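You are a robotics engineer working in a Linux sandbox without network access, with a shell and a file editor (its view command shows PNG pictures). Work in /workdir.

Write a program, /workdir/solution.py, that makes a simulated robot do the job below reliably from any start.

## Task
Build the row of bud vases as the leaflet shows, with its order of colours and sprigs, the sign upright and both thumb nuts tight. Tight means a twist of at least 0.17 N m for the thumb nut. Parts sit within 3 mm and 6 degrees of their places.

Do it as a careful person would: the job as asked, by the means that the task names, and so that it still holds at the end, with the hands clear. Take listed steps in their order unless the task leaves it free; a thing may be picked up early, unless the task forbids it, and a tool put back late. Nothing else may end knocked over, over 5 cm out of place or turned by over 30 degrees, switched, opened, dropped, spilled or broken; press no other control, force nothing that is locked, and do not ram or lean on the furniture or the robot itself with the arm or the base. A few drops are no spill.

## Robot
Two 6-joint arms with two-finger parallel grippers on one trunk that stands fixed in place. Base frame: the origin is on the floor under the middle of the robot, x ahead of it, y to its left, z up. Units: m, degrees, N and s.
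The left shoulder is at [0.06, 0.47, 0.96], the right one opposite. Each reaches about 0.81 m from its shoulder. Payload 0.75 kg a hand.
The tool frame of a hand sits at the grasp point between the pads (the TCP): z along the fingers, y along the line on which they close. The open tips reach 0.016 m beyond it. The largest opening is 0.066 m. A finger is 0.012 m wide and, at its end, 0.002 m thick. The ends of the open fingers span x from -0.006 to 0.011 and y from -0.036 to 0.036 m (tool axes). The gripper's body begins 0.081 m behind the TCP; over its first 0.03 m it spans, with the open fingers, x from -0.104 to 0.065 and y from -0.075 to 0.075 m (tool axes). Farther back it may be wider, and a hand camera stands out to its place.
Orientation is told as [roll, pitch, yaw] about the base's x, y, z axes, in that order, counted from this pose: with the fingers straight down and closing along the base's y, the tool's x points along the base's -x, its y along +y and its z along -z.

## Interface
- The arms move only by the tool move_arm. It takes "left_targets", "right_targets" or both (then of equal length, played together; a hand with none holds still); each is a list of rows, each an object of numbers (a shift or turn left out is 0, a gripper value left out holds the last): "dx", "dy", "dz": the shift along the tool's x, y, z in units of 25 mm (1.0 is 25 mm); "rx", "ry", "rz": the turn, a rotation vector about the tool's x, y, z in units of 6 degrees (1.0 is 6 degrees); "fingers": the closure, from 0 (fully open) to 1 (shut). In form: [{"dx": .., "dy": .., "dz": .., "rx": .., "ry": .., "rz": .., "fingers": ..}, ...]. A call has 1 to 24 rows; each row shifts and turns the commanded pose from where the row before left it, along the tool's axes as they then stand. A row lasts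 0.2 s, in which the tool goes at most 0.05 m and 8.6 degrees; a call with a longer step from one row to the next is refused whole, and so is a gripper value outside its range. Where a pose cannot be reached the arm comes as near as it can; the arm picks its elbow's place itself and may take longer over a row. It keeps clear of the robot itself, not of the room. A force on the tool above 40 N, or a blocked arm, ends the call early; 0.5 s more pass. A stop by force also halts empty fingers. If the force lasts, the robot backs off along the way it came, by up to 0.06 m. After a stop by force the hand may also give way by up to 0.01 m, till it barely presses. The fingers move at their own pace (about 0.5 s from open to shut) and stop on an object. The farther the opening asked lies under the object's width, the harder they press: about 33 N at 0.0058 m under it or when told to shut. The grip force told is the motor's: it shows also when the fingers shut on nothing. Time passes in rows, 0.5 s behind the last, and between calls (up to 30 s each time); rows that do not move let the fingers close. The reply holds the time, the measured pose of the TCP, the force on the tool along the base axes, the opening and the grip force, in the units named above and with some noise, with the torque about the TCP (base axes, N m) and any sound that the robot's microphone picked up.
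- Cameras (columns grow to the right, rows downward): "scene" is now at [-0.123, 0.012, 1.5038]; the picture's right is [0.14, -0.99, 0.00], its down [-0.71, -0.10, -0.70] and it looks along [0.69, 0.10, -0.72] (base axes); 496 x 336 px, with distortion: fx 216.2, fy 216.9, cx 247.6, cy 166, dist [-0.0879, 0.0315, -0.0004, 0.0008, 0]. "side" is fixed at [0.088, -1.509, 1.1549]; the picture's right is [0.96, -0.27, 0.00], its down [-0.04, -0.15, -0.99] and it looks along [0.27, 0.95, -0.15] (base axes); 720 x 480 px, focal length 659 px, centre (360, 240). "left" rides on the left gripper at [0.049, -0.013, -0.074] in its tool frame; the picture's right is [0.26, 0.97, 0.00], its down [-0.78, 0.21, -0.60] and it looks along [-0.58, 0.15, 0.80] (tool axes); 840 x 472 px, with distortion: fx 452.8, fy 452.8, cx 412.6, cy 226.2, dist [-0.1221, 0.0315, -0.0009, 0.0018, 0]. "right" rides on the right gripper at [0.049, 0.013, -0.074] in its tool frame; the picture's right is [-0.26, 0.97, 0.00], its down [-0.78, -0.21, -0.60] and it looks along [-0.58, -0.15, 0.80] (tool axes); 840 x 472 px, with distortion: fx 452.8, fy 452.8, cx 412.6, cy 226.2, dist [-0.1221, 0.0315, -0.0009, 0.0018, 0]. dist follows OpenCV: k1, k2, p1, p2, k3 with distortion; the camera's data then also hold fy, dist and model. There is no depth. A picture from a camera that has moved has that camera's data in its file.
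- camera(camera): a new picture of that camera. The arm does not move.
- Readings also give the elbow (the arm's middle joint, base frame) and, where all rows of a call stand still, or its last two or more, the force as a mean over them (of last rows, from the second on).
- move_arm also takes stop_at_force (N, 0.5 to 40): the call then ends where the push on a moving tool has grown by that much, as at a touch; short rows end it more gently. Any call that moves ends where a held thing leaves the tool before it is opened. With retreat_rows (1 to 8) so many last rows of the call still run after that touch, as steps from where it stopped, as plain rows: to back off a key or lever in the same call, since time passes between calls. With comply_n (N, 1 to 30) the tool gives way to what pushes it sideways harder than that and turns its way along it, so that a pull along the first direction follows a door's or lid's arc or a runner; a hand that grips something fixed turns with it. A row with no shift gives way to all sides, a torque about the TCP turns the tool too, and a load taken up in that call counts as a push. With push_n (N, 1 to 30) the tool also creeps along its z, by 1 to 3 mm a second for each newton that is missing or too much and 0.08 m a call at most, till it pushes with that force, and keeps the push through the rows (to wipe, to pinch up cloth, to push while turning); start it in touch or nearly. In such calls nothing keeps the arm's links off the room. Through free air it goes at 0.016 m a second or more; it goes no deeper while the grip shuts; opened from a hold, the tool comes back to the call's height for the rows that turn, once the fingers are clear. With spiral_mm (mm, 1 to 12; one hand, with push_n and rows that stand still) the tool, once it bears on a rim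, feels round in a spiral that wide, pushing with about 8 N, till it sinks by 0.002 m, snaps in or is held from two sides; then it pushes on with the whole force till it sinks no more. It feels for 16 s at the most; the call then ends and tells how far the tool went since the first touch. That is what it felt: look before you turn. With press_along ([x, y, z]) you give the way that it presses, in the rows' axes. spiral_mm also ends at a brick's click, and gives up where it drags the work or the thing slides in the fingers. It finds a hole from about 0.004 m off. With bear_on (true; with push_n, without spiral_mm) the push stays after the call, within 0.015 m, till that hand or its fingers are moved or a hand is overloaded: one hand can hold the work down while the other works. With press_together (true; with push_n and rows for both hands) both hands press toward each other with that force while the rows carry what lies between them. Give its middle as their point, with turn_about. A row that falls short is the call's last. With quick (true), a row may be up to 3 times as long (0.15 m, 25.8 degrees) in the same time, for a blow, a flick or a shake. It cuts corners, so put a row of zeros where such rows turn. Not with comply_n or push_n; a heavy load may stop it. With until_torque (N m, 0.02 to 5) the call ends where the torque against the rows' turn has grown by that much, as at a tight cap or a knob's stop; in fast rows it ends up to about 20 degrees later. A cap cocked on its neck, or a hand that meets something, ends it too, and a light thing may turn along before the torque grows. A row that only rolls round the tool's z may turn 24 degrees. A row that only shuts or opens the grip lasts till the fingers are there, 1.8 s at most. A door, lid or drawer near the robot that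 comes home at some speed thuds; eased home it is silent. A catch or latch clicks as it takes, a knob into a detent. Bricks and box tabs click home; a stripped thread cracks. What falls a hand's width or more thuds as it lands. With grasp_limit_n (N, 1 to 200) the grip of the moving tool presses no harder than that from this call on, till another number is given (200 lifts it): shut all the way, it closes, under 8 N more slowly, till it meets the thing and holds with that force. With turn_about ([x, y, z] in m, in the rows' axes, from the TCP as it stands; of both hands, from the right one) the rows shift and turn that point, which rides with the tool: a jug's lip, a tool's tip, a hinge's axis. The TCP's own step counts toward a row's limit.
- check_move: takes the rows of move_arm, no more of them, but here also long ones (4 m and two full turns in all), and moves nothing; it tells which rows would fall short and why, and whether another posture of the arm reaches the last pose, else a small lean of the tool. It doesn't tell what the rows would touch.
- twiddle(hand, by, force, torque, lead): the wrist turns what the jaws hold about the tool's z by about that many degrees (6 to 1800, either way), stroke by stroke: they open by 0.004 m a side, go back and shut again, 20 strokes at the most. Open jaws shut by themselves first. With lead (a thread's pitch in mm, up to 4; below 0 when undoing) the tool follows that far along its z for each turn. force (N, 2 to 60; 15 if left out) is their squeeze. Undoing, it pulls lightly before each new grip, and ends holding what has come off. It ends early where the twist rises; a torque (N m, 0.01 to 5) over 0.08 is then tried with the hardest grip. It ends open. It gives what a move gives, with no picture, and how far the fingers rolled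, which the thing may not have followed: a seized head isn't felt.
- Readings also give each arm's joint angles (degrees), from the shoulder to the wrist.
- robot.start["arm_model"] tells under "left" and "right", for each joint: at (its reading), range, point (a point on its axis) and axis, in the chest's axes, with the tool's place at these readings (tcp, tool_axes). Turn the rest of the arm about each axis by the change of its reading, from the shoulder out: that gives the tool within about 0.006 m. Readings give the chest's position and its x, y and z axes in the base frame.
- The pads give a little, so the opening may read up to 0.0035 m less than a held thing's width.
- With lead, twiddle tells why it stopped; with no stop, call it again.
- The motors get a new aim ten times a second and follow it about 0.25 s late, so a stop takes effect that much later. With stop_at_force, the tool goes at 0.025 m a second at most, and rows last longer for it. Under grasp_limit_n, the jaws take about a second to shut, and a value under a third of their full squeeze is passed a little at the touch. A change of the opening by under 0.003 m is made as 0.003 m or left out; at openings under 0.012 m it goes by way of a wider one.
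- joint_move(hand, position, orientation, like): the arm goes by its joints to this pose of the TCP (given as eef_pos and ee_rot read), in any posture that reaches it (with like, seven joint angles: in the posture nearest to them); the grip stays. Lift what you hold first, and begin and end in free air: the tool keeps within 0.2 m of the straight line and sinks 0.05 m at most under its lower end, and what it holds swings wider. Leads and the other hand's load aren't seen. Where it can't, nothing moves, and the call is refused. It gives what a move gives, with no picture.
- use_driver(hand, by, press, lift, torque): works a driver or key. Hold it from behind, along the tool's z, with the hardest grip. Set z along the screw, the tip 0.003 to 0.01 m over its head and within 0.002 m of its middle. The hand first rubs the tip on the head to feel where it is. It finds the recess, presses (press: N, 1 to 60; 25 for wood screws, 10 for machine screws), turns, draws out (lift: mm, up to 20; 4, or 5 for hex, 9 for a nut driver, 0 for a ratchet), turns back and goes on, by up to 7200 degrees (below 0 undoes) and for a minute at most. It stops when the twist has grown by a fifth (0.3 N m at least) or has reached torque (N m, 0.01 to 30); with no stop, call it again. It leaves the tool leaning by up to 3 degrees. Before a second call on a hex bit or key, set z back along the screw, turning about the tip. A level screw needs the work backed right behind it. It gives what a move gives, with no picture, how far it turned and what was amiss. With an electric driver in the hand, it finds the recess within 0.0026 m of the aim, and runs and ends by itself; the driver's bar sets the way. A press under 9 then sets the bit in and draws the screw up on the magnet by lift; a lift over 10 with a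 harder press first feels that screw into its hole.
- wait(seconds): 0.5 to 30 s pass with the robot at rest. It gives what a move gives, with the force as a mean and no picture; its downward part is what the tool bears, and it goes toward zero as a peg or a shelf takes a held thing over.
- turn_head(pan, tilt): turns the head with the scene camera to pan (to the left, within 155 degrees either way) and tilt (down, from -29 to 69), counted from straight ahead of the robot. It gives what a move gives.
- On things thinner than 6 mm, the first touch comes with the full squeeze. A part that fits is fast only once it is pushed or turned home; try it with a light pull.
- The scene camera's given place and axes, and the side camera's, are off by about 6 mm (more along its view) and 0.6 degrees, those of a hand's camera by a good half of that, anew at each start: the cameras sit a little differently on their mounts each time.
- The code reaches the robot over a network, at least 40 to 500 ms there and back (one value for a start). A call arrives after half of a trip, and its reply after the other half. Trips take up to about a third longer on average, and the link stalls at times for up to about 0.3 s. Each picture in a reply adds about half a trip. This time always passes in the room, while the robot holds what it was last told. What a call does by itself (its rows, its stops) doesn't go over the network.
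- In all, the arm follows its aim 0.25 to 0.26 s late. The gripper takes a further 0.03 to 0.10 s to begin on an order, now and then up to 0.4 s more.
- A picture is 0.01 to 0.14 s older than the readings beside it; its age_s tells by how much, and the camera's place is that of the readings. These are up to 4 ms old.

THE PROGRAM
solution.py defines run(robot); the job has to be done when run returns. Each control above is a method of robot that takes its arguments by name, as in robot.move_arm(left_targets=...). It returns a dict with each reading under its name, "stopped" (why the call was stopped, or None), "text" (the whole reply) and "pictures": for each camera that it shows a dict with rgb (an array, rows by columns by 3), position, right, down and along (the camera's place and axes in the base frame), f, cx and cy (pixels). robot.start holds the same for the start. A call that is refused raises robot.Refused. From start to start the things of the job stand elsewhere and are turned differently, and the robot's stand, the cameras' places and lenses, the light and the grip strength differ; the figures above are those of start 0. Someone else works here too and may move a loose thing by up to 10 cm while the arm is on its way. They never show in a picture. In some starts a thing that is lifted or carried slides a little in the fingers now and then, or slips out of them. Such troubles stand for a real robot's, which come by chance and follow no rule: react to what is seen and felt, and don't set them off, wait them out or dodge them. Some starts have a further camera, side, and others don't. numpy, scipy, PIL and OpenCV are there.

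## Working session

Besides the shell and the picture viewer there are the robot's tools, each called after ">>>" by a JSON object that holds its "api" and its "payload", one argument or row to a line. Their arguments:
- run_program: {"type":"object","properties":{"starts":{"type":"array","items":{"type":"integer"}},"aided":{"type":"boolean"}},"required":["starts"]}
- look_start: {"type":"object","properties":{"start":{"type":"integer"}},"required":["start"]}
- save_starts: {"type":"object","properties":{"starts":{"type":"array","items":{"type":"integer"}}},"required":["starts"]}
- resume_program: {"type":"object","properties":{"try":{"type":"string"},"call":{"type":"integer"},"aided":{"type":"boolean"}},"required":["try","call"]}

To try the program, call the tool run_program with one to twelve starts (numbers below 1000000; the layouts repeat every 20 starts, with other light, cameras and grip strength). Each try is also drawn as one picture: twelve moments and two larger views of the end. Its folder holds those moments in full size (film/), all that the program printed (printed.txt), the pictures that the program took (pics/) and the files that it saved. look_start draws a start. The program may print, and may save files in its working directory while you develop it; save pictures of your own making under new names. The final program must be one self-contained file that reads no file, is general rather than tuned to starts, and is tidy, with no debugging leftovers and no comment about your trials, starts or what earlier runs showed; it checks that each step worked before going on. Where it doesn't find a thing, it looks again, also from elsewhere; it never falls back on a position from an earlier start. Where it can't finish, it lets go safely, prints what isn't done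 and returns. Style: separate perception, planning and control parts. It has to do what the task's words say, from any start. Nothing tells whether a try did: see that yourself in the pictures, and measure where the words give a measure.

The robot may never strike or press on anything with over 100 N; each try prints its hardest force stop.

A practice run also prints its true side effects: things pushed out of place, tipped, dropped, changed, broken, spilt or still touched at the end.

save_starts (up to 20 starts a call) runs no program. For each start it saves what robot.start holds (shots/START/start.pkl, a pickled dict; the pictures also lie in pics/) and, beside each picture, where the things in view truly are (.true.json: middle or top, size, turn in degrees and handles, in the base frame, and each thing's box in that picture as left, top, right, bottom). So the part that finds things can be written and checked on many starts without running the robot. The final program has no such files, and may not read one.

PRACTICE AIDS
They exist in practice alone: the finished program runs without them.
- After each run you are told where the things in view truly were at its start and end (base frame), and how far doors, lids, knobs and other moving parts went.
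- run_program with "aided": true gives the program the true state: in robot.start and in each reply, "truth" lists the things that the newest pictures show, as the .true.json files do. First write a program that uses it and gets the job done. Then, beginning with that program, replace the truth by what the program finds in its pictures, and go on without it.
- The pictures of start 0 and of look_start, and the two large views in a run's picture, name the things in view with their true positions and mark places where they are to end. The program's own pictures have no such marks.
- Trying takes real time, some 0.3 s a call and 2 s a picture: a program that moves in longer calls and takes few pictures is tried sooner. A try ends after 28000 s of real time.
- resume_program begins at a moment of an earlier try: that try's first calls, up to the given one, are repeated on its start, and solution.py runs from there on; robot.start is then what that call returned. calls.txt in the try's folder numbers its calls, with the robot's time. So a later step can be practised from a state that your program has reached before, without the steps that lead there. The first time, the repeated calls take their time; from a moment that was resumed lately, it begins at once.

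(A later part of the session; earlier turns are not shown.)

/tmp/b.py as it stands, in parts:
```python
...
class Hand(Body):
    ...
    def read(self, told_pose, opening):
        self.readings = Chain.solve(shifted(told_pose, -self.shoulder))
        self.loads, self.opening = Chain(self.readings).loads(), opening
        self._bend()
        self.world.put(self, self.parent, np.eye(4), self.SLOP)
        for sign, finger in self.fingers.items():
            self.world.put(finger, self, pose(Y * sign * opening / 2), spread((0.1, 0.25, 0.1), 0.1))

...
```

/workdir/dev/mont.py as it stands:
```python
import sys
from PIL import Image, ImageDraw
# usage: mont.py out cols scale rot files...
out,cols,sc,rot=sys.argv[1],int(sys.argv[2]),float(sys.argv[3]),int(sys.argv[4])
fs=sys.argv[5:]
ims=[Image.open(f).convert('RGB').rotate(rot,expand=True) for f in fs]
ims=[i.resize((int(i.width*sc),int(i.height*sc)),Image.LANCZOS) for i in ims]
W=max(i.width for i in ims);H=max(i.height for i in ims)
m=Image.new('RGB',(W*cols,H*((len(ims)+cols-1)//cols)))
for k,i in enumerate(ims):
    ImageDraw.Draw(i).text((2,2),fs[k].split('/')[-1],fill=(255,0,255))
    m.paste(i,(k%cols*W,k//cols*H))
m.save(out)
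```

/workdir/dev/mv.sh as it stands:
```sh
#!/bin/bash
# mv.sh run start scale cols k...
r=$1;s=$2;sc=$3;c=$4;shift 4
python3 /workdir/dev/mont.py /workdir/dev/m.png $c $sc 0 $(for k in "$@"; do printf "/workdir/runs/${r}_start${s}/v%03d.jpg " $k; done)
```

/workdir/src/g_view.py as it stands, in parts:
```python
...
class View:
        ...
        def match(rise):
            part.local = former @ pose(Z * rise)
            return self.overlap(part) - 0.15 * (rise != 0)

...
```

```bash
cd /workdir; grep -m1 "^740 " runs/045_start196/text.txt | cut -c1-900; cat > dev/i1.py <<'E'
import re,glob,numpy as np
R=[]
for d in sorted(glob.glob('/workdir/runs/03[79]_start*')+glob.glob('/workdir/runs/045_start*')):
    L=open(d+'/log.txt').read().split('\n');T=open(d+'/text.txt').read();side='right';row=[]
    g={s:np.percentile([float(x) for x in re.findall(s+r'_grasp_force: ([\d.]+)',T)] or [0],97) for s in('left','right')}
    for l in L:
        if l.startswith('== s8'): side='left';row.append('|L')
        m=re.match(r'   stroke \((\S+) (\S+)\) \((\S+) (\S+) (\S+)\) (\S+)',l)
        if m: st=[float(x) for x in m.groups()]
        m=re.match(r'      twists (\S+) (\S+) (\S+) (\S+) (\S+)',l)
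        if m: R.append([side=='left',g[side],*st[2:],float(m[1]),m[2]=='True',float(m[3]),float(m[4]),float(m[5])]);row.append('%s%d'%('*'*(m[2]=='True'),float(m[4])*100))
    print(d[-3:],'L%.0f R%.0f'%(g['left'],g['right']),*row)
R=np.array(R);np.set_printoptions(precision=2,suppress=True)
print(len(R),np.corrcoef(R.T)[9])
for name,c,edges in(('depth',4,(17,19,19.4,19.8,20.2,22)),('x',2,(-3,0,.6,1.2,1.8,4)),('open',5,(.02,.0221,.0224,.0227,.0231,.024))):
    print(name,[(a,int(k.sum()),round(R[k,9].mean(),2),round(R[k,7].mean(),2)) for a,b in zip(edges,edges[1:]) for k in[(R[:,c]>=a)&(R[:,c]<b)] if k.any()])
E
python3 dev/i1.py | sed 's/np.float64//g'; bash dev/mv.sh 045 195 0.5 3 210 212 214 218 219 220
```

```text
740 move_arm clock: 1713.0 | left_eef_pos: [0.4629, 0.1927, 0.8644] | left_ee_rot: [2.9, -1.7, -25.4] | left_force: [9.9, -7.4, -2.5] | left_wrist_torque: [0.01, 0.14, 0.1] | left_grip_width: 0.0363 | left_grasp_force: 0.0 | left_joint angles: [35.8, 32.1, 0.0, 81.3, -3.5, 65.5, 11.8] | left_elbow: [0.2299, 0.3471, 1.1829] | right_eef_pos: [0.3173, -0.5093, 1.0216] | right_ee_rot: [-1.5, 0.4, -4.6] | right_force: [-0.1, -0.1, 0.2] | right_wrist_torque: [-0.01, 0.02, -0.04] | right_grip_width: 0.0359 | right_grasp_force: 0.1 | right_joint angles: [-7.5, -17.9, 0.0, 116.1, -1.5, 82.2, -2.8] | right_elbow: [0.0248, -0.4651, 1.2641] | left joints allow a turn about the tool's z of: [180.0, -160.0] | chest position: [0.0001, -0.0001, 0.96] | chest axes: [[1.0, 0.0, 0.0], [0.0, 1.0, 0.0], [0.0, 0.0, 1.0]] | head pan, tilt: [0.0, 48.1]
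178 L33 R33 13 5 *19 |L 5 *22
179 L27 R27 9 19 15 5 *30 |L 2 22 5 6 *13
180 L33 R33 21 1 *22 |L 16 7 *25
181 L23 R23 19 7 *24 |L 2 *10
182 L33 R33 21 10 *31 |L -5 *28
183 L33 R33 6 *27 |L 17 *27
184 L33 R33 15 8 *27 |L 6 *33
185 L33 R33 *26 |L 10 *27
186 L32 R32 21 -6 20 27 |L -7 *24
187 L33 R33 19 -1 *30 |L *28
188 L30 R0
189 L33 R33 30 |L *24
188 L30 R30 *28 |L 11 18 6 14 28
190 L33 R33 18 *30 |L -2 *23
191 L33 R33 2 10 *19 |L 3 22 4 *17
192 L32 R32 -5 10 27 |L 20 8 *28
193 L33 R33 2 21 10 9 *27 |L *25
194 L33 R33 22 -1 *27 |L 9 *36
195 L24 R24 19 9 *22 |L *31
196 L21 R21 10 2 *15 |L 12 12 -2 17 12 2 18 9 -2 16 17 11 2 14 11 4 13 19 4 11 *18
197 L33 R33 10 *22 |L 1 *30
198 L25 R25 18 -2 *24 |L 6 27
199 L24 R24 7 9 *14 |L 1 *18
200 L33 R33 2 *31 |L 1 *24
201 L28 R28 14 4 *25 |L 1 8 2 *30
142 [-0.09  0.21 -0.09 -0.06 -0.03 -0.72 -0.    0.66  0.99  1.   -0.5 ]
depth [(17, 38, (0.16), (0.5)), (19, 39, (0.15), (0.28)), (19.4, 33, (0.14), (0.33)), (19.8, 21, (0.12), (0.0)), (20.2, 10, (0.16), (0.2))]
x [(-3, 13, (0.19), (0.54)), (0, 16, (0.13), (0.25)), (0.6, 46, (0.14), (0.3)), (1.2, 45, (0.15), (0.27)), (1.8, 22, (0.13), (0.27))]
open [(0.02, 27, (0.26), (0.93)), (0.0221, 14, (0.22), (0.36)), (0.0224, 24, (0.17), (0.38)), (0.0227, 53, (0.09), (0.08)), (0.0231, 24, (0.07), (0.0))]
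```

View /workdir/dev/m.png

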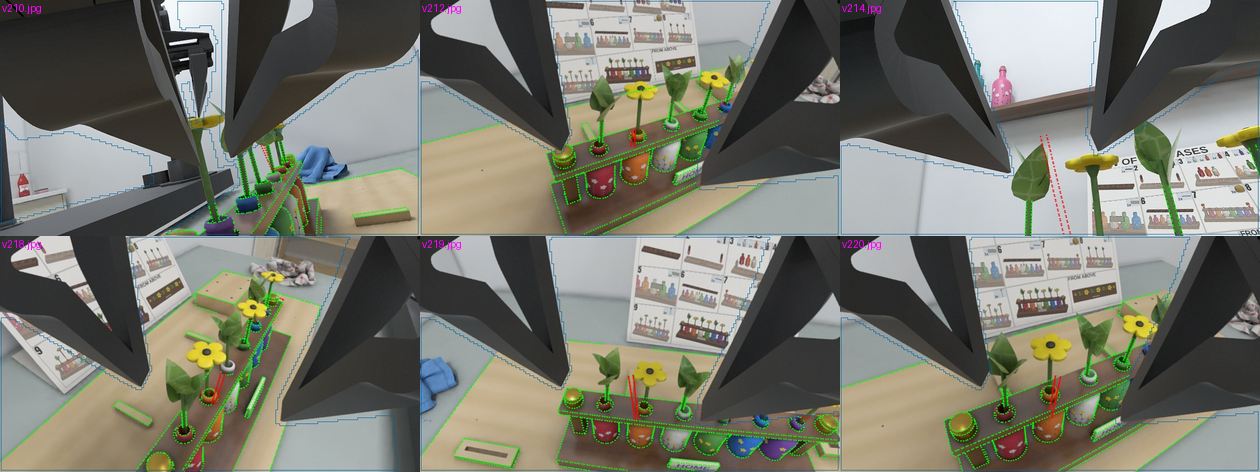

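```bash
cd /workdir && ls && wc -l src/* && diff -rq src dev/snap/045
```

```text
dev
pics
runs
shots
solution.py
src
start0
   118 src/a_math.py
   151 src/b_shape.py
   102 src/c_kinematics.py
   133 src/d_kit.py
   235 src/e_world.py
   106 src/f_picture.py
   323 src/g_view.py
    97 src/h_eyes.py
   370 src/i_plan.py
   208 src/j_control.py
   135 src/k_scout.py
   268 src/l_handler.py
   117 src/m_nuts.py
    88 src/n_job.py
  2451 total
```

```bash
cd /workdir && cat src/g_view.py
```

```text
# =====================================================================================
# Perception: fitting the world model to a picture, and searching a picture for a part
# =====================================================================================

@dataclass
class EdgeSamples:
    points: np.ndarray
    pixels: np.ndarray
    normals: np.ndarray
    owners: np.ndarray
    edges: np.ndarray


@dataclass
class Evidence:
    """How much of a body's outline is in sight, and how well the picture agrees with it."""
    samples: int = 0
    edges: float = 0.0
    colour: float = 0.0

    @property
    def confirms(self):
        return self.samples >= 12 and self.edges > 0.6 - 0.6 * min(self.colour, 0.33)

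    @property
    def convinces(self):
        return self.confirms and self.samples >= 25 and self.colour > 0.3

    @property
    def refutes(self):
        return self.samples >= 40 and self.edges < 0.25 and self.colour < 0.3


class View:
    """A picture together with the camera's place in the world model, while that stands still."""

    def __init__(self, world, camera, picture):
        self.world, self.camera, self.picture = world, camera, picture
        self.evidence = {}

    def freeze(self, still):
        """Hands the view over to a still camera, so that it holds good after the arm has moved."""
        tray = self.world.tray
        self.world.put(still, tray, inverse(tray.pose) @ self.camera.pose, spread(0.4, 0.05))
        self.camera = still

    def pixels(self, points):
        return self.picture.project(carry(inverse(self.camera.pose), points))

    def hidden(self, points, bodies, margin):
        eye, hidden = self.camera.position, np.zeros(len(points), bool)
        for body in bodies:
            into = inverse(body.pose)
            hidden |= body.shape.hides(carry(into, eye), carry(into, points), margin)
        return hidden

    def mask(self, bodies, margin=1.2 * MM, cell=4):
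        """Takes what these bodies cover out of the picture's free area."""
        picture = self.picture
        rows, columns = np.arange(0, picture.height, cell), np.arange(0, picture.width, cell)
        far = carry(self.camera.pose, picture.rays(lattice(rows, columns)[:, ::-1] + cell / 2))
        covered = self.hidden(far, bodies, margin).reshape(len(rows), len(columns))
        picture.free[covered.repeat(cell, 0).repeat(cell, 1)[:picture.height, :picture.width]] = 0

    def balance_colours(self):
        tray = self.world.tray
        points = carry(tray.pose, lattice(around(0.16, 0.01), around(0.42, 0.01), (0,)))
        points = points[self.picture.shows(self.pixels(points))]
        points = points[~self.hidden(points, self.world.things()[1:], 6 * MM)]
        if len(points) >= 20:
            self.picture.pine_tone = np.median(
                self.picture.tones[self.picture.cells(self.pixels(points))], axis=0)

    def fit_all(self):
        """Fits the well-known bodies together, which fixes the camera, then each of the others."""
        world, before = self.world, self.world.state()
        things = world.things()
        camera_doubt = length(world.doubt(self.camera, world.tray, self.camera.at(0, 0, 200)[:3, 3])[:3])
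        vague = [body for body in things[1:] if world.own_doubt(body) > max(2 * MM, camera_doubt)]
        self.fit([body for body in things if not any(map(body.rides_on, vague))])
        if camera_doubt > 3 * MM and self.agreement() < 0.6:
            world.restore(before)
            self.evidence = {body: Evidence() for body in things}
            return
        self.balance_colours()
        for body in vague:
            self.fit([other for other in things
                      if other is body or (other.rides_on(body) and other not in vague)])
        for body, evidence in self.evidence.items():
            evidence.colour = self._colour_of(body)

    def agreement(self, bodies=None, enough=200):
        """The share of the edges in sight that the picture bears out; low where there are few."""
        seen = [self.evidence.get(body, Evidence()) for body in bodies or self.world.things()]
        return sum(e.samples * e.edges for e in seen) / max(sum(e.samples for e in seen), enough)

    def fit(self, bodies, sweep=True):
        """Corrects the world model by the edges of those of the bodies that the picture bears out."""
        prior = self.world.state()
        starts = self._starts(bodies) if sweep else [np.zeros(len(prior[1]))]
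        tries = [self._refine(bodies, prior, start, (7, 7, 3, 1)[len(starts) == 1:]) for start in starts]
        change, covariance, evidence = max(tries, key=lambda outcome: sum(
            found.samples * (found.edges - 0.2) for found in outcome[2].values()))
        borne_out = [body for body in bodies
                     if evidence[body].samples >= 12 and evidence[body].edges > 0.35]
        if any(evidence[body].samples for body in bodies if body not in borne_out):
            change, covariance, _ = self._refine(borne_out, prior, change, (1,))
        self.world.restore((prior[0], covariance), change)
        for body in bodies:
            evidence[body].colour = self._colour_of(body)
        self.evidence.update(evidence)

    def refit(self, body, doubts, about=None, gain=0.04):
        """Lets a body shift by each of the doubts in turn, where its edges then agree better by gain."""
        before, riders = self.world.state(), self.world.riders(body)
        best = self.agreement(riders, 1), before, dict(self.evidence)
        for doubt in doubts:
            self.world.restore(before)
            self.world.unsettle(body, doubt, about)
            self.fit(riders)
            agreement = self.agreement(riders, 1)
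            if agreement > best[0] + gain and (self.evidence[body].confirms or self.agreement(riders) > 0.6):
                best = agreement, self.world.state(), dict(self.evidence)
        self.world.restore(best[1])
        self.evidence = best[2]
        return self.evidence[body].confirms

    def follow_head(self, part):
        """A stem's edges look alike at any height; its head tells how deep it stands in its vase."""
        if part.parent not in self.world.vases or self.evidence[part].samples < 20:
            return
        former = part.local

        def match(rise):
            part.local = former @ pose(Z * rise)
            return self.overlap(part) - 0.15 * (rise != 0)

        rises = np.arange(VASE_FLOOR, VASE_HEIGHT, 5) * MM - former[2, 3]
        part.local = former @ pose(Z * max((0, *rises), key=match))

    def search(self, body, parent, attitudes, places, doubt, candidates=4):
        """Looks for a body at every attitude and place, given in the axes of its carrier."""
        before, best = self.world.state(), None
        frame = np.eye(4) if parent is None else parent.pose
        for found in self.likely_poses(body, frame, attitudes, places, candidates):
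            about = pose(carry(found, body.shape.middle), frame[:3, :3])
            self.world.put(body, parent, inverse(frame) @ found, doubt, about)
            self.fit(self.world.riders(body), sweep=False)
            merit = self.merit(body) + 0.25 * self.evidence[body].colour
            if self.evidence[body].convinces and (best is None or merit > best[0]):
                best = merit, self.world.state(), dict(self.evidence)
            self.world.restore(before)
        if best is None:
            self.evidence[body] = Evidence()
            return False
        self.world.restore(best[1])
        self.evidence = best[2]
        return True

    def merit(self, body):
        return self.evidence[body].edges + 0.5 * self.overlap(body)

    def overlap(self, body):
        """Up to 1: how well a body's silhouette and the area of its colours cover each other."""
        eye, reach = self.camera.position, around(1.2 * body.shape.size, body.shape.size / 25)
        points = body.middle + lattice(reach, reach, (0,)) @ self.camera.pose[:3, :3].T
        far, pixels = eye + 1.3 * (points - eye), self.pixels(points)
        others = [part for part in self.world.parts if part.known and part is not body]
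        usable = self.picture.shows(pixels) & ~self.hidden(points, others, 0)
        usable &= ~self.hidden(far, [part for part in others if part is not self.world.base], 0)
        alike = np.max([self.picture.likeness(pixels, name) for name, _ in body.shape.patches], axis=0)
        alike, inside = alike[usable], self.hidden(far, [body], 0)[usable]
        return float(unit(alike - alike.mean()) @ unit(inside - inside.mean())) if usable.any() else 0.0

    def _colour_of(self, body):
        others = [other for other in self.world.things() if not other.rides_on(body)]
        values = []
        for colour, points in body.shape.patches:
            points = carry(body.pose, points)
            points = points[self.picture.shows(self.pixels(points))]
            if len(points):
                points = points[~self.hidden(points, others, -MM)]
                values.extend(self.picture.likeness(self.pixels(points), colour))
        return float(np.mean(values)) if len(values) >= 2 else 0.5

    def _edge_pixels(self, points, tangents):
        """Pixels and normals of edge points, and the pixels that a metre of edge takes up."""
        pixels = self.pixels(points)
        steps = (self.pixels(points + tangents * 1e-4) - pixels) * 1e4
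        return pixels, unit(steps[..., ::-1] * (1, -1)), np.linalg.norm(steps, axis=-1)

    def _sample(self, bodies, gap):
        """Points on the bodies' visible edges, about gap pixels apart."""
        eye, rows = self.camera.position, [np.zeros((0, 9))]
        for owner, body in enumerate(bodies):
            frame = body.pose
            points, tangents, edges, spacing = body.shape.outline(carry(inverse(frame), eye))
            points = carry(frame, points)
            pixels, normals, scale = self._edge_pixels(points, tangents @ frame[:3, :3].T)
            marks = np.floor(np.cumsum(np.minimum(scale * spacing / gap, 1)))
            keep = (np.diff(marks, prepend=-1) > 0) & self.picture.shows(pixels)
            rows.append(np.c_[points, pixels, normals, edges * 0 + owner, edges + 100 * owner][keep])
        rows = np.vstack(rows)
        if len(rows):
            rows = rows[~self.hidden(rows[:, :3], {*self.world.things(), *bodies}, -0.6 * MM)]
        return EdgeSamples(rows[:, :3], rows[:, 3:5], rows[:, 5:7], *rows[:, 7:].T.astype(int))

    def _rates(self, bodies, samples):
        """Pixels that each sample moves across its edge: for each state number, and for a metre."""
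        slopes = np.stack([((self.pixels(samples.points + axis * 1e-5) - samples.pixels)
                            * samples.normals).sum(1) * 1e5 for axis in (X, Y, Z)], axis=1)
        by_twist = np.c_[slopes, np.cross(samples.points, slopes)]
        rates, camera = np.zeros((len(slopes), len(self.world.covariance))), self.camera.twists()
        for owner in np.unique(samples.owners):
            own = samples.owners == owner
            rates[own] = by_twist[own] @ (bodies[owner].twists() - camera)
        return rates, np.linalg.norm(slopes, axis=1)

    def _starts(self, bodies, count=5):
        """Promising changes of state, from a sweep along the three most doubtful ways."""
        covariance, samples = self.world.covariance, self._sample(bodies, 10)
        unchanged = np.zeros(len(covariance))
        if len(samples.points) < 5:
            return [unchanged]
        rates = self._rates(bodies, samples)[0]
        values, vectors = np.linalg.eigh(rates @ covariance @ rates.T)
        values, vectors = np.maximum(values[-3:], 1e-12), vectors[:, -3:]
        sizes = np.sqrt(values / len(rates))
        if sizes[-1] < 3:
            return [unchanged]
        ways = covariance @ rates.T @ vectors / np.sqrt(values)
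        twists = np.array([(body.twists() - self.camera.twists()) @ ways for body in bodies])
        twists = twists[samples.owners].transpose(2, 0, 1)
        shifts = twists[..., :3] + np.cross(twists[..., 3:], samples.points)
        steps = np.maximum(3 / sizes, 0.2)
        grid = lattice(*(around(3, step) for step in steps))
        scores = []
        for part in np.array_split(grid, len(grid) // 500 + 1):
            pixels = self.pixels(samples.points + np.tensordot(part, shifts, 1))
            nearness = self.picture.nearness(pixels, samples.normals, 3 if sizes[-1] < 15 else 5)
            scores.extend(np.where(self.picture.shows(pixels), nearness, 0.2).mean(1))
        scores, starts = np.array(scores) - 0.004 * (grid ** 2).sum(1), []
        while len(starts) < count and scores.max() > 0:
            best = grid[scores.argmax()]
            starts.append(ways @ best)
            scores[np.linalg.norm((grid - best) / steps, axis=1) < 2.1] = 0
        return starts or [unchanged]

    def _refine(self, bodies, prior, change, widths):
        """An iterated Kalman update; each round matches edges within fewer pixels."""
        covariance = prior[1]
        for width in widths:
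            self.world.restore(prior, change)
            samples = self._sample(bodies, 4)
            if len(samples.points) < 8:
                return 0 * change, covariance, {body: Evidence() for body in bodies}
            rates, scale = self._rates(bodies, samples)
            used = np.flatnonzero(np.abs(rates).max(0) * np.sqrt(np.abs(np.diag(covariance))) > 1e-6)
            rates, own = rates[:, used], covariance[np.ix_(used, used)]
            blur = np.hypot(0.7, 0.3 * MM * scale)
            slack = np.minimum(width, 1.5 * np.sqrt(np.abs((rates @ own * rates).sum(1))))
            reach = int(2.5 * np.hypot(blur, slack).max()) + 1
            offsets, clearness = self.picture.edges_across(samples.pixels, samples.normals, reach)
            offsets += (rates @ change[used])[:, None]
            shared = 1 + 0.18 * np.bincount(samples.edges)[samples.edges]  # one edge, one error
            for share in (1, 0.8, 0.6, 0.45):
                sigma = np.hypot(blur, share * slack)
                misses = (offsets - (rates @ change[used])[:, None]) / sigma[:, None]
                matches = clearness * np.exp(-0.5 * misses ** 2)
                matches /= matches.sum(1, keepdims=True) + 0.1
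                weighted = rates.T / (sigma ** 2 * shared)
                information = weighted * matches.sum(1) @ rates
                gain = np.linalg.solve(np.eye(len(used)) + own @ information, covariance[used]).T
                change = gain @ (weighted @ (matches * offsets).sum(1))
        covariance = covariance - gain @ information @ covariance[used]
        counts = np.bincount(samples.owners, minlength=len(bodies))
        totals = np.bincount(samples.owners, matches.sum(1), len(bodies))
        evidence = {body: Evidence(int(count), float(total / max(count, 1)))
                    for body, count, total in zip(bodies, counts, totals)}
        return change, (covariance + covariance.T) / 2, evidence

    def likely_poses(self, body, frame, attitudes, places, count):
        """Poses ranked first by colour, then by edges, that do not cut into another body."""
        picture, places = self.picture, places @ frame[:3, :3].T
        attitudes = [frame @ attitude for attitude in attitudes]
        colour = np.zeros((len(attitudes), len(places)))
        for k, attitude in enumerate(attitudes):
            values = []
            for name, points in body.shape.patches:
                pixels = self.pixels(places[:, None] + carry(attitude, points))
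                values.append(np.where(picture.shows(pixels), picture.likeness(pixels, name), 0.25))
            colour[k] = np.hstack(values).mean(1)
        scores, tiles = np.zeros_like(colour), np.rint(places / 0.05) @ (1, 100, 0)
        for k, attitude in enumerate(attitudes):
            alike = colour[k] > max(0.3, 0.6 * colour.max())
            alike[alike] = self._vacant(body, attitude, places[alike])
            for tile in np.unique(tiles[alike]):
                chosen = alike & (tiles == tile)
                eye = carry(inverse(attitude), self.camera.position - places[chosen].mean(0))
                points, tangents = body.shape.outline(eye)[:2]
                stride = len(points) // 80 + 1
                pixels, normals, _ = self._edge_pixels(
                    places[chosen, None] + carry(attitude, points[::stride]),
                    tangents[::stride] @ attitude[:3, :3].T)
                nearness = np.where(picture.shows(pixels), picture.nearness(pixels, normals, 3), 0.3)
                scores[k, chosen] = nearness.mean(1) + 0.5 * colour[k, chosen]
        poses = []
        while len(poses) < count and scores.max() > 0:
            k, place = np.unravel_index(scores.argmax(), scores.shape)
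            poses.append(shifted(attitudes[k], places[place]))
            scores[max(k - 1, 0):k + 2, np.linalg.norm(places - places[place], axis=1) < 8 * MM] = 0
        return poses

    def _vacant(self, body, attitude, places):
        probes = carry(attitude, np.vstack([points for _, points in body.shape.patches]))
        points = (places[:, None] + probes).reshape(-1, 3)
        inside = np.zeros(len(points), bool)
        for other in self.world.things():
            if not other.rides_on(body):
                inside |= other.shape.gaps(carry(inverse(other.pose), points)) < -MM
        return inside.reshape(-1, len(probes)).mean(1) < 0.2
```

```bash
cd /workdir && cat src/n_job.py
```

```text
# =====================================================================================
# The job
# =====================================================================================

class Job:
    ATTEMPTS = 9

    def __init__(self, robot):
        self.world = world = World()
        link, planner = Link(robot, world), Planner(world)
        arms = {hand: Arm(link, planner, hand) for hand in world.hands.values()}
        self.scout = Scout(link, world, planner, arms)
        self.handler = Handler(self.scout)
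        self.seats = seats_by_leaflet(world)
        self.steps = list(self._steps())

    def run(self):
        try:
            while self.steps and self._carry_out(*self.steps[0]):
                del self.steps[0]
                checkpoint(f"s{len(self.steps)}")
        finally:
            self._stand_clear()
            print("NOT DONE: " + "; ".join(text for text, _ in self.steps) if self.steps else "done")

    def _steps(self):
        """The leaflet's steps in their order, each with a text and an action."""
        world = self.world

        def placing(*parts):
            for k, part in enumerate(parts):
                yield f"place the {part.name}", partial(self._place, parts[:k + 1])

        left, right = (NutTurner(self.handler, nut, self.seats[nut]) for nut in world.nuts)
        yield "find the kit", self.scout.survey
        yield from placing(*world.posts, *world.vases, world.sign, world.rail)
        yield "start the left nut", left.start
        yield "start the right nut", right.start
        yield "tighten the right nut", right.tighten
        yield "tighten the left nut", left.tighten
        yield from placing(*world.sprigs)
        yield "check the whole", self._inspect

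    def _carry_out(self, text, action):
        self.scout.cleared.clear()
        for attempt in range(self.ATTEMPTS):
            try:
                if attempt:
                    self.handler.recover()
                if self.world.tray.located:
                    self.scout.find_lost()
                action()
                return True
            except Setback as setback:
                print(f"{text}: {setback}")
                log("SETBACK", text, setback, D.calls)
                checkpoint(f"x{D.calls}")
        return False

    def _place(self, parts):
        """Places those of the parts that are not, or no longer, in their seats."""
        for part in parts:
            self.handler.place(part, self.seats[part])

    def _inspect(self):
        for y in (90, -90):
            target = self.world.base.at(0, y, 80)[:3, 3]
            view = self.scout.view(self.scout.nearest_hand(target), target, 0.3, 0, 15)
            self.scout.require(view)
            for sprig in self.world.sprigs:
                view.follow_head(sprig)
        log("final", *[f"{part.kind}{mm(seat.misses(part))}" for part, seat in self.seats.items()])
        astray = [part for part, seat in self.seats.items() if not seat.holds(part)]
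        self._place([part for part in astray if part.kind in ("sign", "sprig")])
        if astray:
            raise Setback("out of place: " + ", ".join(part.name for part in astray))

    def _stand_clear(self):
        emptying = [self.handler.recover, self.handler.put_back] * 3
        for action in emptying + [partial(self.scout.park, hand) for hand in self.scout.arms]:
            try:
                action()
            except Setback as setback:
                print(f"standing clear: {setback}")


def run(robot):
    Job(robot).run()
```

```bash
cd /workdir && cat src/k_scout.py src/m_nuts.py
```

```text
# =====================================================================================
# Skills: taking the cameras to where things can be seen
# =====================================================================================

class Scout:
    # Target on the tray in mm, distance in m, swing and tilt in degrees and opening in mm, for the
    # left hand. The postures differ enough to tell the errors of the arm's joints apart.
    SURVEY = ((-10, 310, 0.38, 0, 0, 66), (-50, 310, 0.32, 35, 15, 66), (-30, 130, 0.30, -25, 0, 66),
              (-68, -20, 0.26, 10, 30, 45), (-68, 120, 0.22, 45, 10, 45))

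    def __init__(self, link, world, planner, arms):
        self.link, self.world, self.planner, self.arms = link, world, planner, arms
        self.eyes = Eyes(link, world)
        self.cleared = set()  # parts that were missed in this step, and yet were in their places

    def park(self, hand):
        rest = pose(hand.shoulder + (0.26, 0.04 * SIDES[hand.side], 0.06), FINGERS_DOWN)
        if length(rest[:3, 3] - hand.position) > 0.05:
            self.arms[hand].travel(rest, 0.04)

    def use(self, hand):
        """The arm of a hand, with the other one out of its way."""
        self.park(self.world.other(hand))
        return self.arms[hand]

    def survey(self):
        """Finds the tray and the parts on it, and calibrates both arms against them."""
        blank = self.world.state()
        for pan, shift in ((0, 0), (8, 35), (-8, -35), (15, 70)):
            view = self._find_tray(pan)
            if self.world.tray.located:
                self.eyes.find(view, self.world.base, upright=True)
                self.eyes.expect_in_racks()
                if all(self._calibrate(hand, shift) for hand in self.arms):
                    return
            self.world.restore(blank)
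        raise Setback("the pictures of the tray do not agree")

    def _find_tray(self, pan):
        for hand in self.arms:
            self.park(hand)
        self.link.call("turn_head", pan=pan, tilt=48)
        return self.eyes.find_tray()

    def _calibrate(self, hand, shift):
        world, arm, sign, agreements = self.world, self.use(hand), SIDES[hand.side], []
        for x, y, distance, swing, tilt, opening in self.SURVEY:
            target = world.tray.at(x, sign * (y - shift), 25)[:3, 3]
            arm.travel(self.planner.viewpoint(hand, target, distance, sign * swing, tilt), 0.04, opening * MM)
            view = self.eyes.look(hand, at_fingers=True)
            agreements.append(view.agreement())
            for part in (world.base, world.rail, *(world.vases if sign > 0 else world.nuts)):
                if agreements[-1] > 0.6 and (not part.located or view.evidence[part].refutes):
                    part.located = False
                    self.eyes.find(view, part, upright=True)
        log("agreements", np.round(agreements, 2))
        return min(np.median(agreements[-3:]), agreements[-1]) > 0.6

    def view(self, hand, target, distance, swing=0, tilt=20):
        self.arms[hand].travel(self.planner.viewpoint(hand, target, distance, swing, tilt), 0.03,
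                               None if self.world.held_by(hand) else FULL_OPENING)
        return self.eyes.track(hand)

    def nearest_hand(self, target):
        hand = min(self.arms, key=lambda hand: length(target - hand.shoulder)
                   + bool(self.world.held_by(hand)))
        self.use(hand)
        return hand

    def require(self, view, *parts):
        """Gives up as lost the named parts that a view does not confirm, and any that it refutes."""
        lost = [part for part in self.world.parts if part in view.evidence
                and not part.held and not view.evidence[part].confirms
                and (part in parts or (view.evidence[part].refutes and part not in self.cleared))]
        lost = [part for part in lost if not view.refit(part, rockings(part), pose(part.position))]
        if lost:
            log("LOST", [(part.name, view.evidence[part]) for part in lost])
            for part in lost:
                part.located = False
            raise Setback("not seen where expected: " + ", ".join(part.name for part in lost))

    def find_lost(self):
        if self.world.lost() and not self._tray_in_place():
            self._find_tray(0)
            if not self._tray_in_place():
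                raise Setback("the tray is not where it is thought to be")
        for part in self.world.lost():
            self.find(part)

    def _tray_in_place(self):
        ends = [self.world.tray.at(-20, y, 25)[:3, 3] for y in (-300, 300)]
        return max(self.view(self.nearest_hand(end), end, 0.38, 0, 0).agreement() for end in ends) > 0.55

    def find(self, part):
        """Looks for a part about where it was last, then all over the tray and the table before it."""
        tray, former = self.world.tray, (part.parent, part.local)
        spots = list(carry(tray.pose, lattice((-0.14, 0.05), around(0.36, 0.18), (0,))))
        if part.parent is not None:
            last = np.r_[part.middle[:2], tray.position[2]]
            spots = [last, last] + sorted(spots, key=lambda spot: length(spot - last))
        for spot, swing in zip(spots, itertools.cycle((0, 40, -30))):
            view = self.view(self.nearest_hand(spot), spot, 0.32, swing, 0)
            if spot is spots[0] and former[0] is not None:
                self.world.put(part, *former, rockings(part)[0], pose(part.position))
                view.fit([part])
                if view.evidence[part].convinces and self.examine(part):
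                    self.cleared.add(part)
                    return
                part.located = False
            if self.eyes.find(view, part) and self.examine(part):
                return
            part.located = False
        raise Setback(f"the {part.name} is nowhere to be seen")

    def examine(self, part):
        """Looks at a part closely from three sides; tells whether it is really there."""
        views, loose = [], part.parent is self.world.tray and self.world.riders(part) == [part]
        for still, swing in zip(self.world.stills, (-35, 35, 0)):
            middle = part.middle
            self.world.unsettle(part, sliding(2.5, 3) if loose else sliding(0.4, 0.4), pose(middle))
            view = self.view(self.nearest_hand(middle), middle, 0.17 + part.shape.size / 2, swing, 10)
            if view.evidence[part].edges < 0.65:
                view.refit(part, (sliding(3, 4), *rockings(part), spread(5, 8)), pose(middle), 0.12)
            if view.evidence[part].refutes:
                return False
            view.follow_head(part)
            view.freeze(still)
            views.append(view)
        if loose:
            self.eyes.decide(views, part)
        log("examined", part.name, d6(difference(part.pose, np.eye(4))), [(e.samples, round(e.edges, 2), round(e.colour, 2), round(v.overlap(part), 2)) for v in views for e in [v.evidence[part]]])
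        views = [view for view in views if view.evidence[part].samples >= 25]
        return (any(view.evidence[part].convinces for view in views)
                and all(view.evidence[part].confirms for view in views)
                and (not loose or np.mean([view.merit(part) for view in views]) > 0.78))
# =====================================================================================
# Skills: running a thumb nut down its stud
# =====================================================================================

class NutTurner:
    SWING = 165 * DEG  # of the wrist, to either side
    OPENING = HANDLING["nut"].openings[0] * MM
    SEATED = 2.8 * MM  # the most that the camera may see between a seated nut and the rail
    # In N m, all above the 0.17 that count as tight. The fingers may slip before the first ones.
    TWISTS = (0.26, 0.26, 0.24, 0.24, 0.22, 0.22, 0.2, 0.2, 0.18, 0.18)

    def __init__(self, handler, nut, home):
        self.handler, self.scout, self.world = handler, handler.scout, handler.world
        self.nut, self.post, self.home = nut, home.carrier, home
        self.stud = Seat(self.post, shifted(home.local, Z * NUT_TRAVEL * MM), 1.5, 2, binds=True)
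        self.arm, self.drags = None, []

    def start(self):
        """Sets the nut on the stud and gives it the first few turns."""
        if self.nut.parent is self.post:
            self._approach()
        else:
            self.handler.bring(self.nut, self.stud)
            self.arm = self.scout.use(self.nut.parent)
            self._feel_for_thread()
            log("   on stud", mm(self.stud.misses(self.nut)))
            self._run_down()
            self.handler.let_go(self.nut)
        for _ in range(3):
            self._stroke(-self.SWING, self._run_down)
        if self._withdraw() > NUT_TRAVEL * MM - MM:
            raise Setback("the nut has not taken the thread")

    def tighten(self):
        self._approach()
        twist = 0
        if any(self._stroke(-self.SWING, self._run_down) and self._gap() < self.SEATED for _ in range(9)):
            twist = next((twist for twist, start in zip(self.TWISTS, itertools.cycle((-10, -25, 5)))
                          if self._stroke(start * DEG, partial(self._twist_to, twist))), 0)
        gap = self._withdraw()
        if not twist or gap > self.SEATED:
            raise Setback(f"the nut is not tight, and is seen {gap / MM:.1f} mm above the rail")
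        print(f"a nut is tight: it took {twist} N m")

    def _feel_for_thread(self):
        """A nut that stands high may be on the stud's rim. Sliding drags the post along, so it hops."""
        for k in range(14):
            if self.stud.misses(self.nut)[0] < (0.8 + 0.02 * k) * MM:
                break
            self.handler.hop(self.nut, spiral(k) * MM)
            log("   hop", mm(self.stud.misses(self.nut)))
        self.handler.wiggle(self.nut, 0, 1.3 * MM, 2)

    def _approach(self):
        hand = self.scout.nearest_hand(self.nut.position)
        self.arm, outward = self.scout.arms[hand], self.nut.position - hand.shoulder
        heading = np.arctan2(outward[1], outward[0])
        self.arm.travel(backed(self._tool(heading), APPROACH), opening=self.OPENING)
        self.scout.require(self._look(), self.nut)
        self.arm.slide(self._tool(heading))

    def _withdraw(self):
        """Leaves the nut, and tells how far it is from its home."""
        hand = self.arm.hand
        self.arm.roll(-hand.readings[5], 23.5 * DEG)
        self._look()
        self.arm.slide(backed(hand.pose, APPROACH))
        self.scout.require(self.scout.eyes.look(hand), self.nut)
        log("   gap", mm(self.home.misses(self.nut)))
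        return self._gap()

    def _gap(self):
        return self.home.misses(self.nut)[0]

    def _tool(self, heading):
        foot = self.nut.middle - self.nut.shape.middle
        return level_pose(*foot, heading) @ HANDLING["nut"].holds[0].tool

    def _look(self):
        world = self.world
        world.unsettle(self.nut, spread((0.1, 0.1, 1), 0))
        world.unsettle(self.post, spread((0.3, 0.3, 0), 0.3))
        world.unsettle(world.rail, sliding(1, 0.3))
        world.unsettle(world.base, sliding(0.5, 0.1))
        return self.scout.eyes.track(self.arm.hand)

    def _stroke(self, start, turn):
        """Takes a new grip with the wrist at start, makes a turn, and tells what that found."""
        arm, hand, handling = self.arm, self.arm.hand, HANDLING["nut"]
        arm.roll(start - hand.readings[5], 23.5 * DEG)
        self.scout.require(self._look())
        arm.settle(self._tool(yaw_of(hand.pose) + np.pi), 0.8 * MM)
        arm.set_fingers(0, handling.force)
        log("   stroke", mm(self.home.misses(self.nut)), mm(carry(inverse(hand.pose), self.nut.position)), hand.opening, "rail", d6(difference(self.world.rail.local, np.eye(4))))
        try:
            if abs(hand.opening / MM - handling.width + 1) > 3.5:
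                raise Setback("the fingers did not close on the nut")
            return turn()
        finally:
            arm.set_fingers(self.OPENING)

    def _run_down(self):
        """Turns slowly to the end of the wrist's swing; tells whether the nut came to its seat."""
        while (rest := self.SWING - self.arm.hand.readings[5]) > 10 * DEG:
            if self.arm.roll(min(rest, 112 * DEG), 4.8 * DEG, 0.1) or self.arm.twist > 0.3:
                return True
            self.drags.append(self.arm.twist)
        return False

    def _twist_to(self, twist):
        """A short turn, as slipping fingers walk off the nut; tells whether the twist was reached."""
        reached = self.arm.roll(13 * DEG, 2 * DEG, twist)
        self.arm.roll(5 * DEG, 3 * DEG)
        # The wrist's friction is what it read while the nut ran free, and grows with the load.
        least = (self.arm.twist - np.median([*self.drags, 0.2]) - 0.03) / 1.25
        log("      twists", twist, reached, round(self.arm.twist, 2), round(least, 2), self.arm.hand.opening)
        return least > twist or (reached and self.arm.twist > twist)
```

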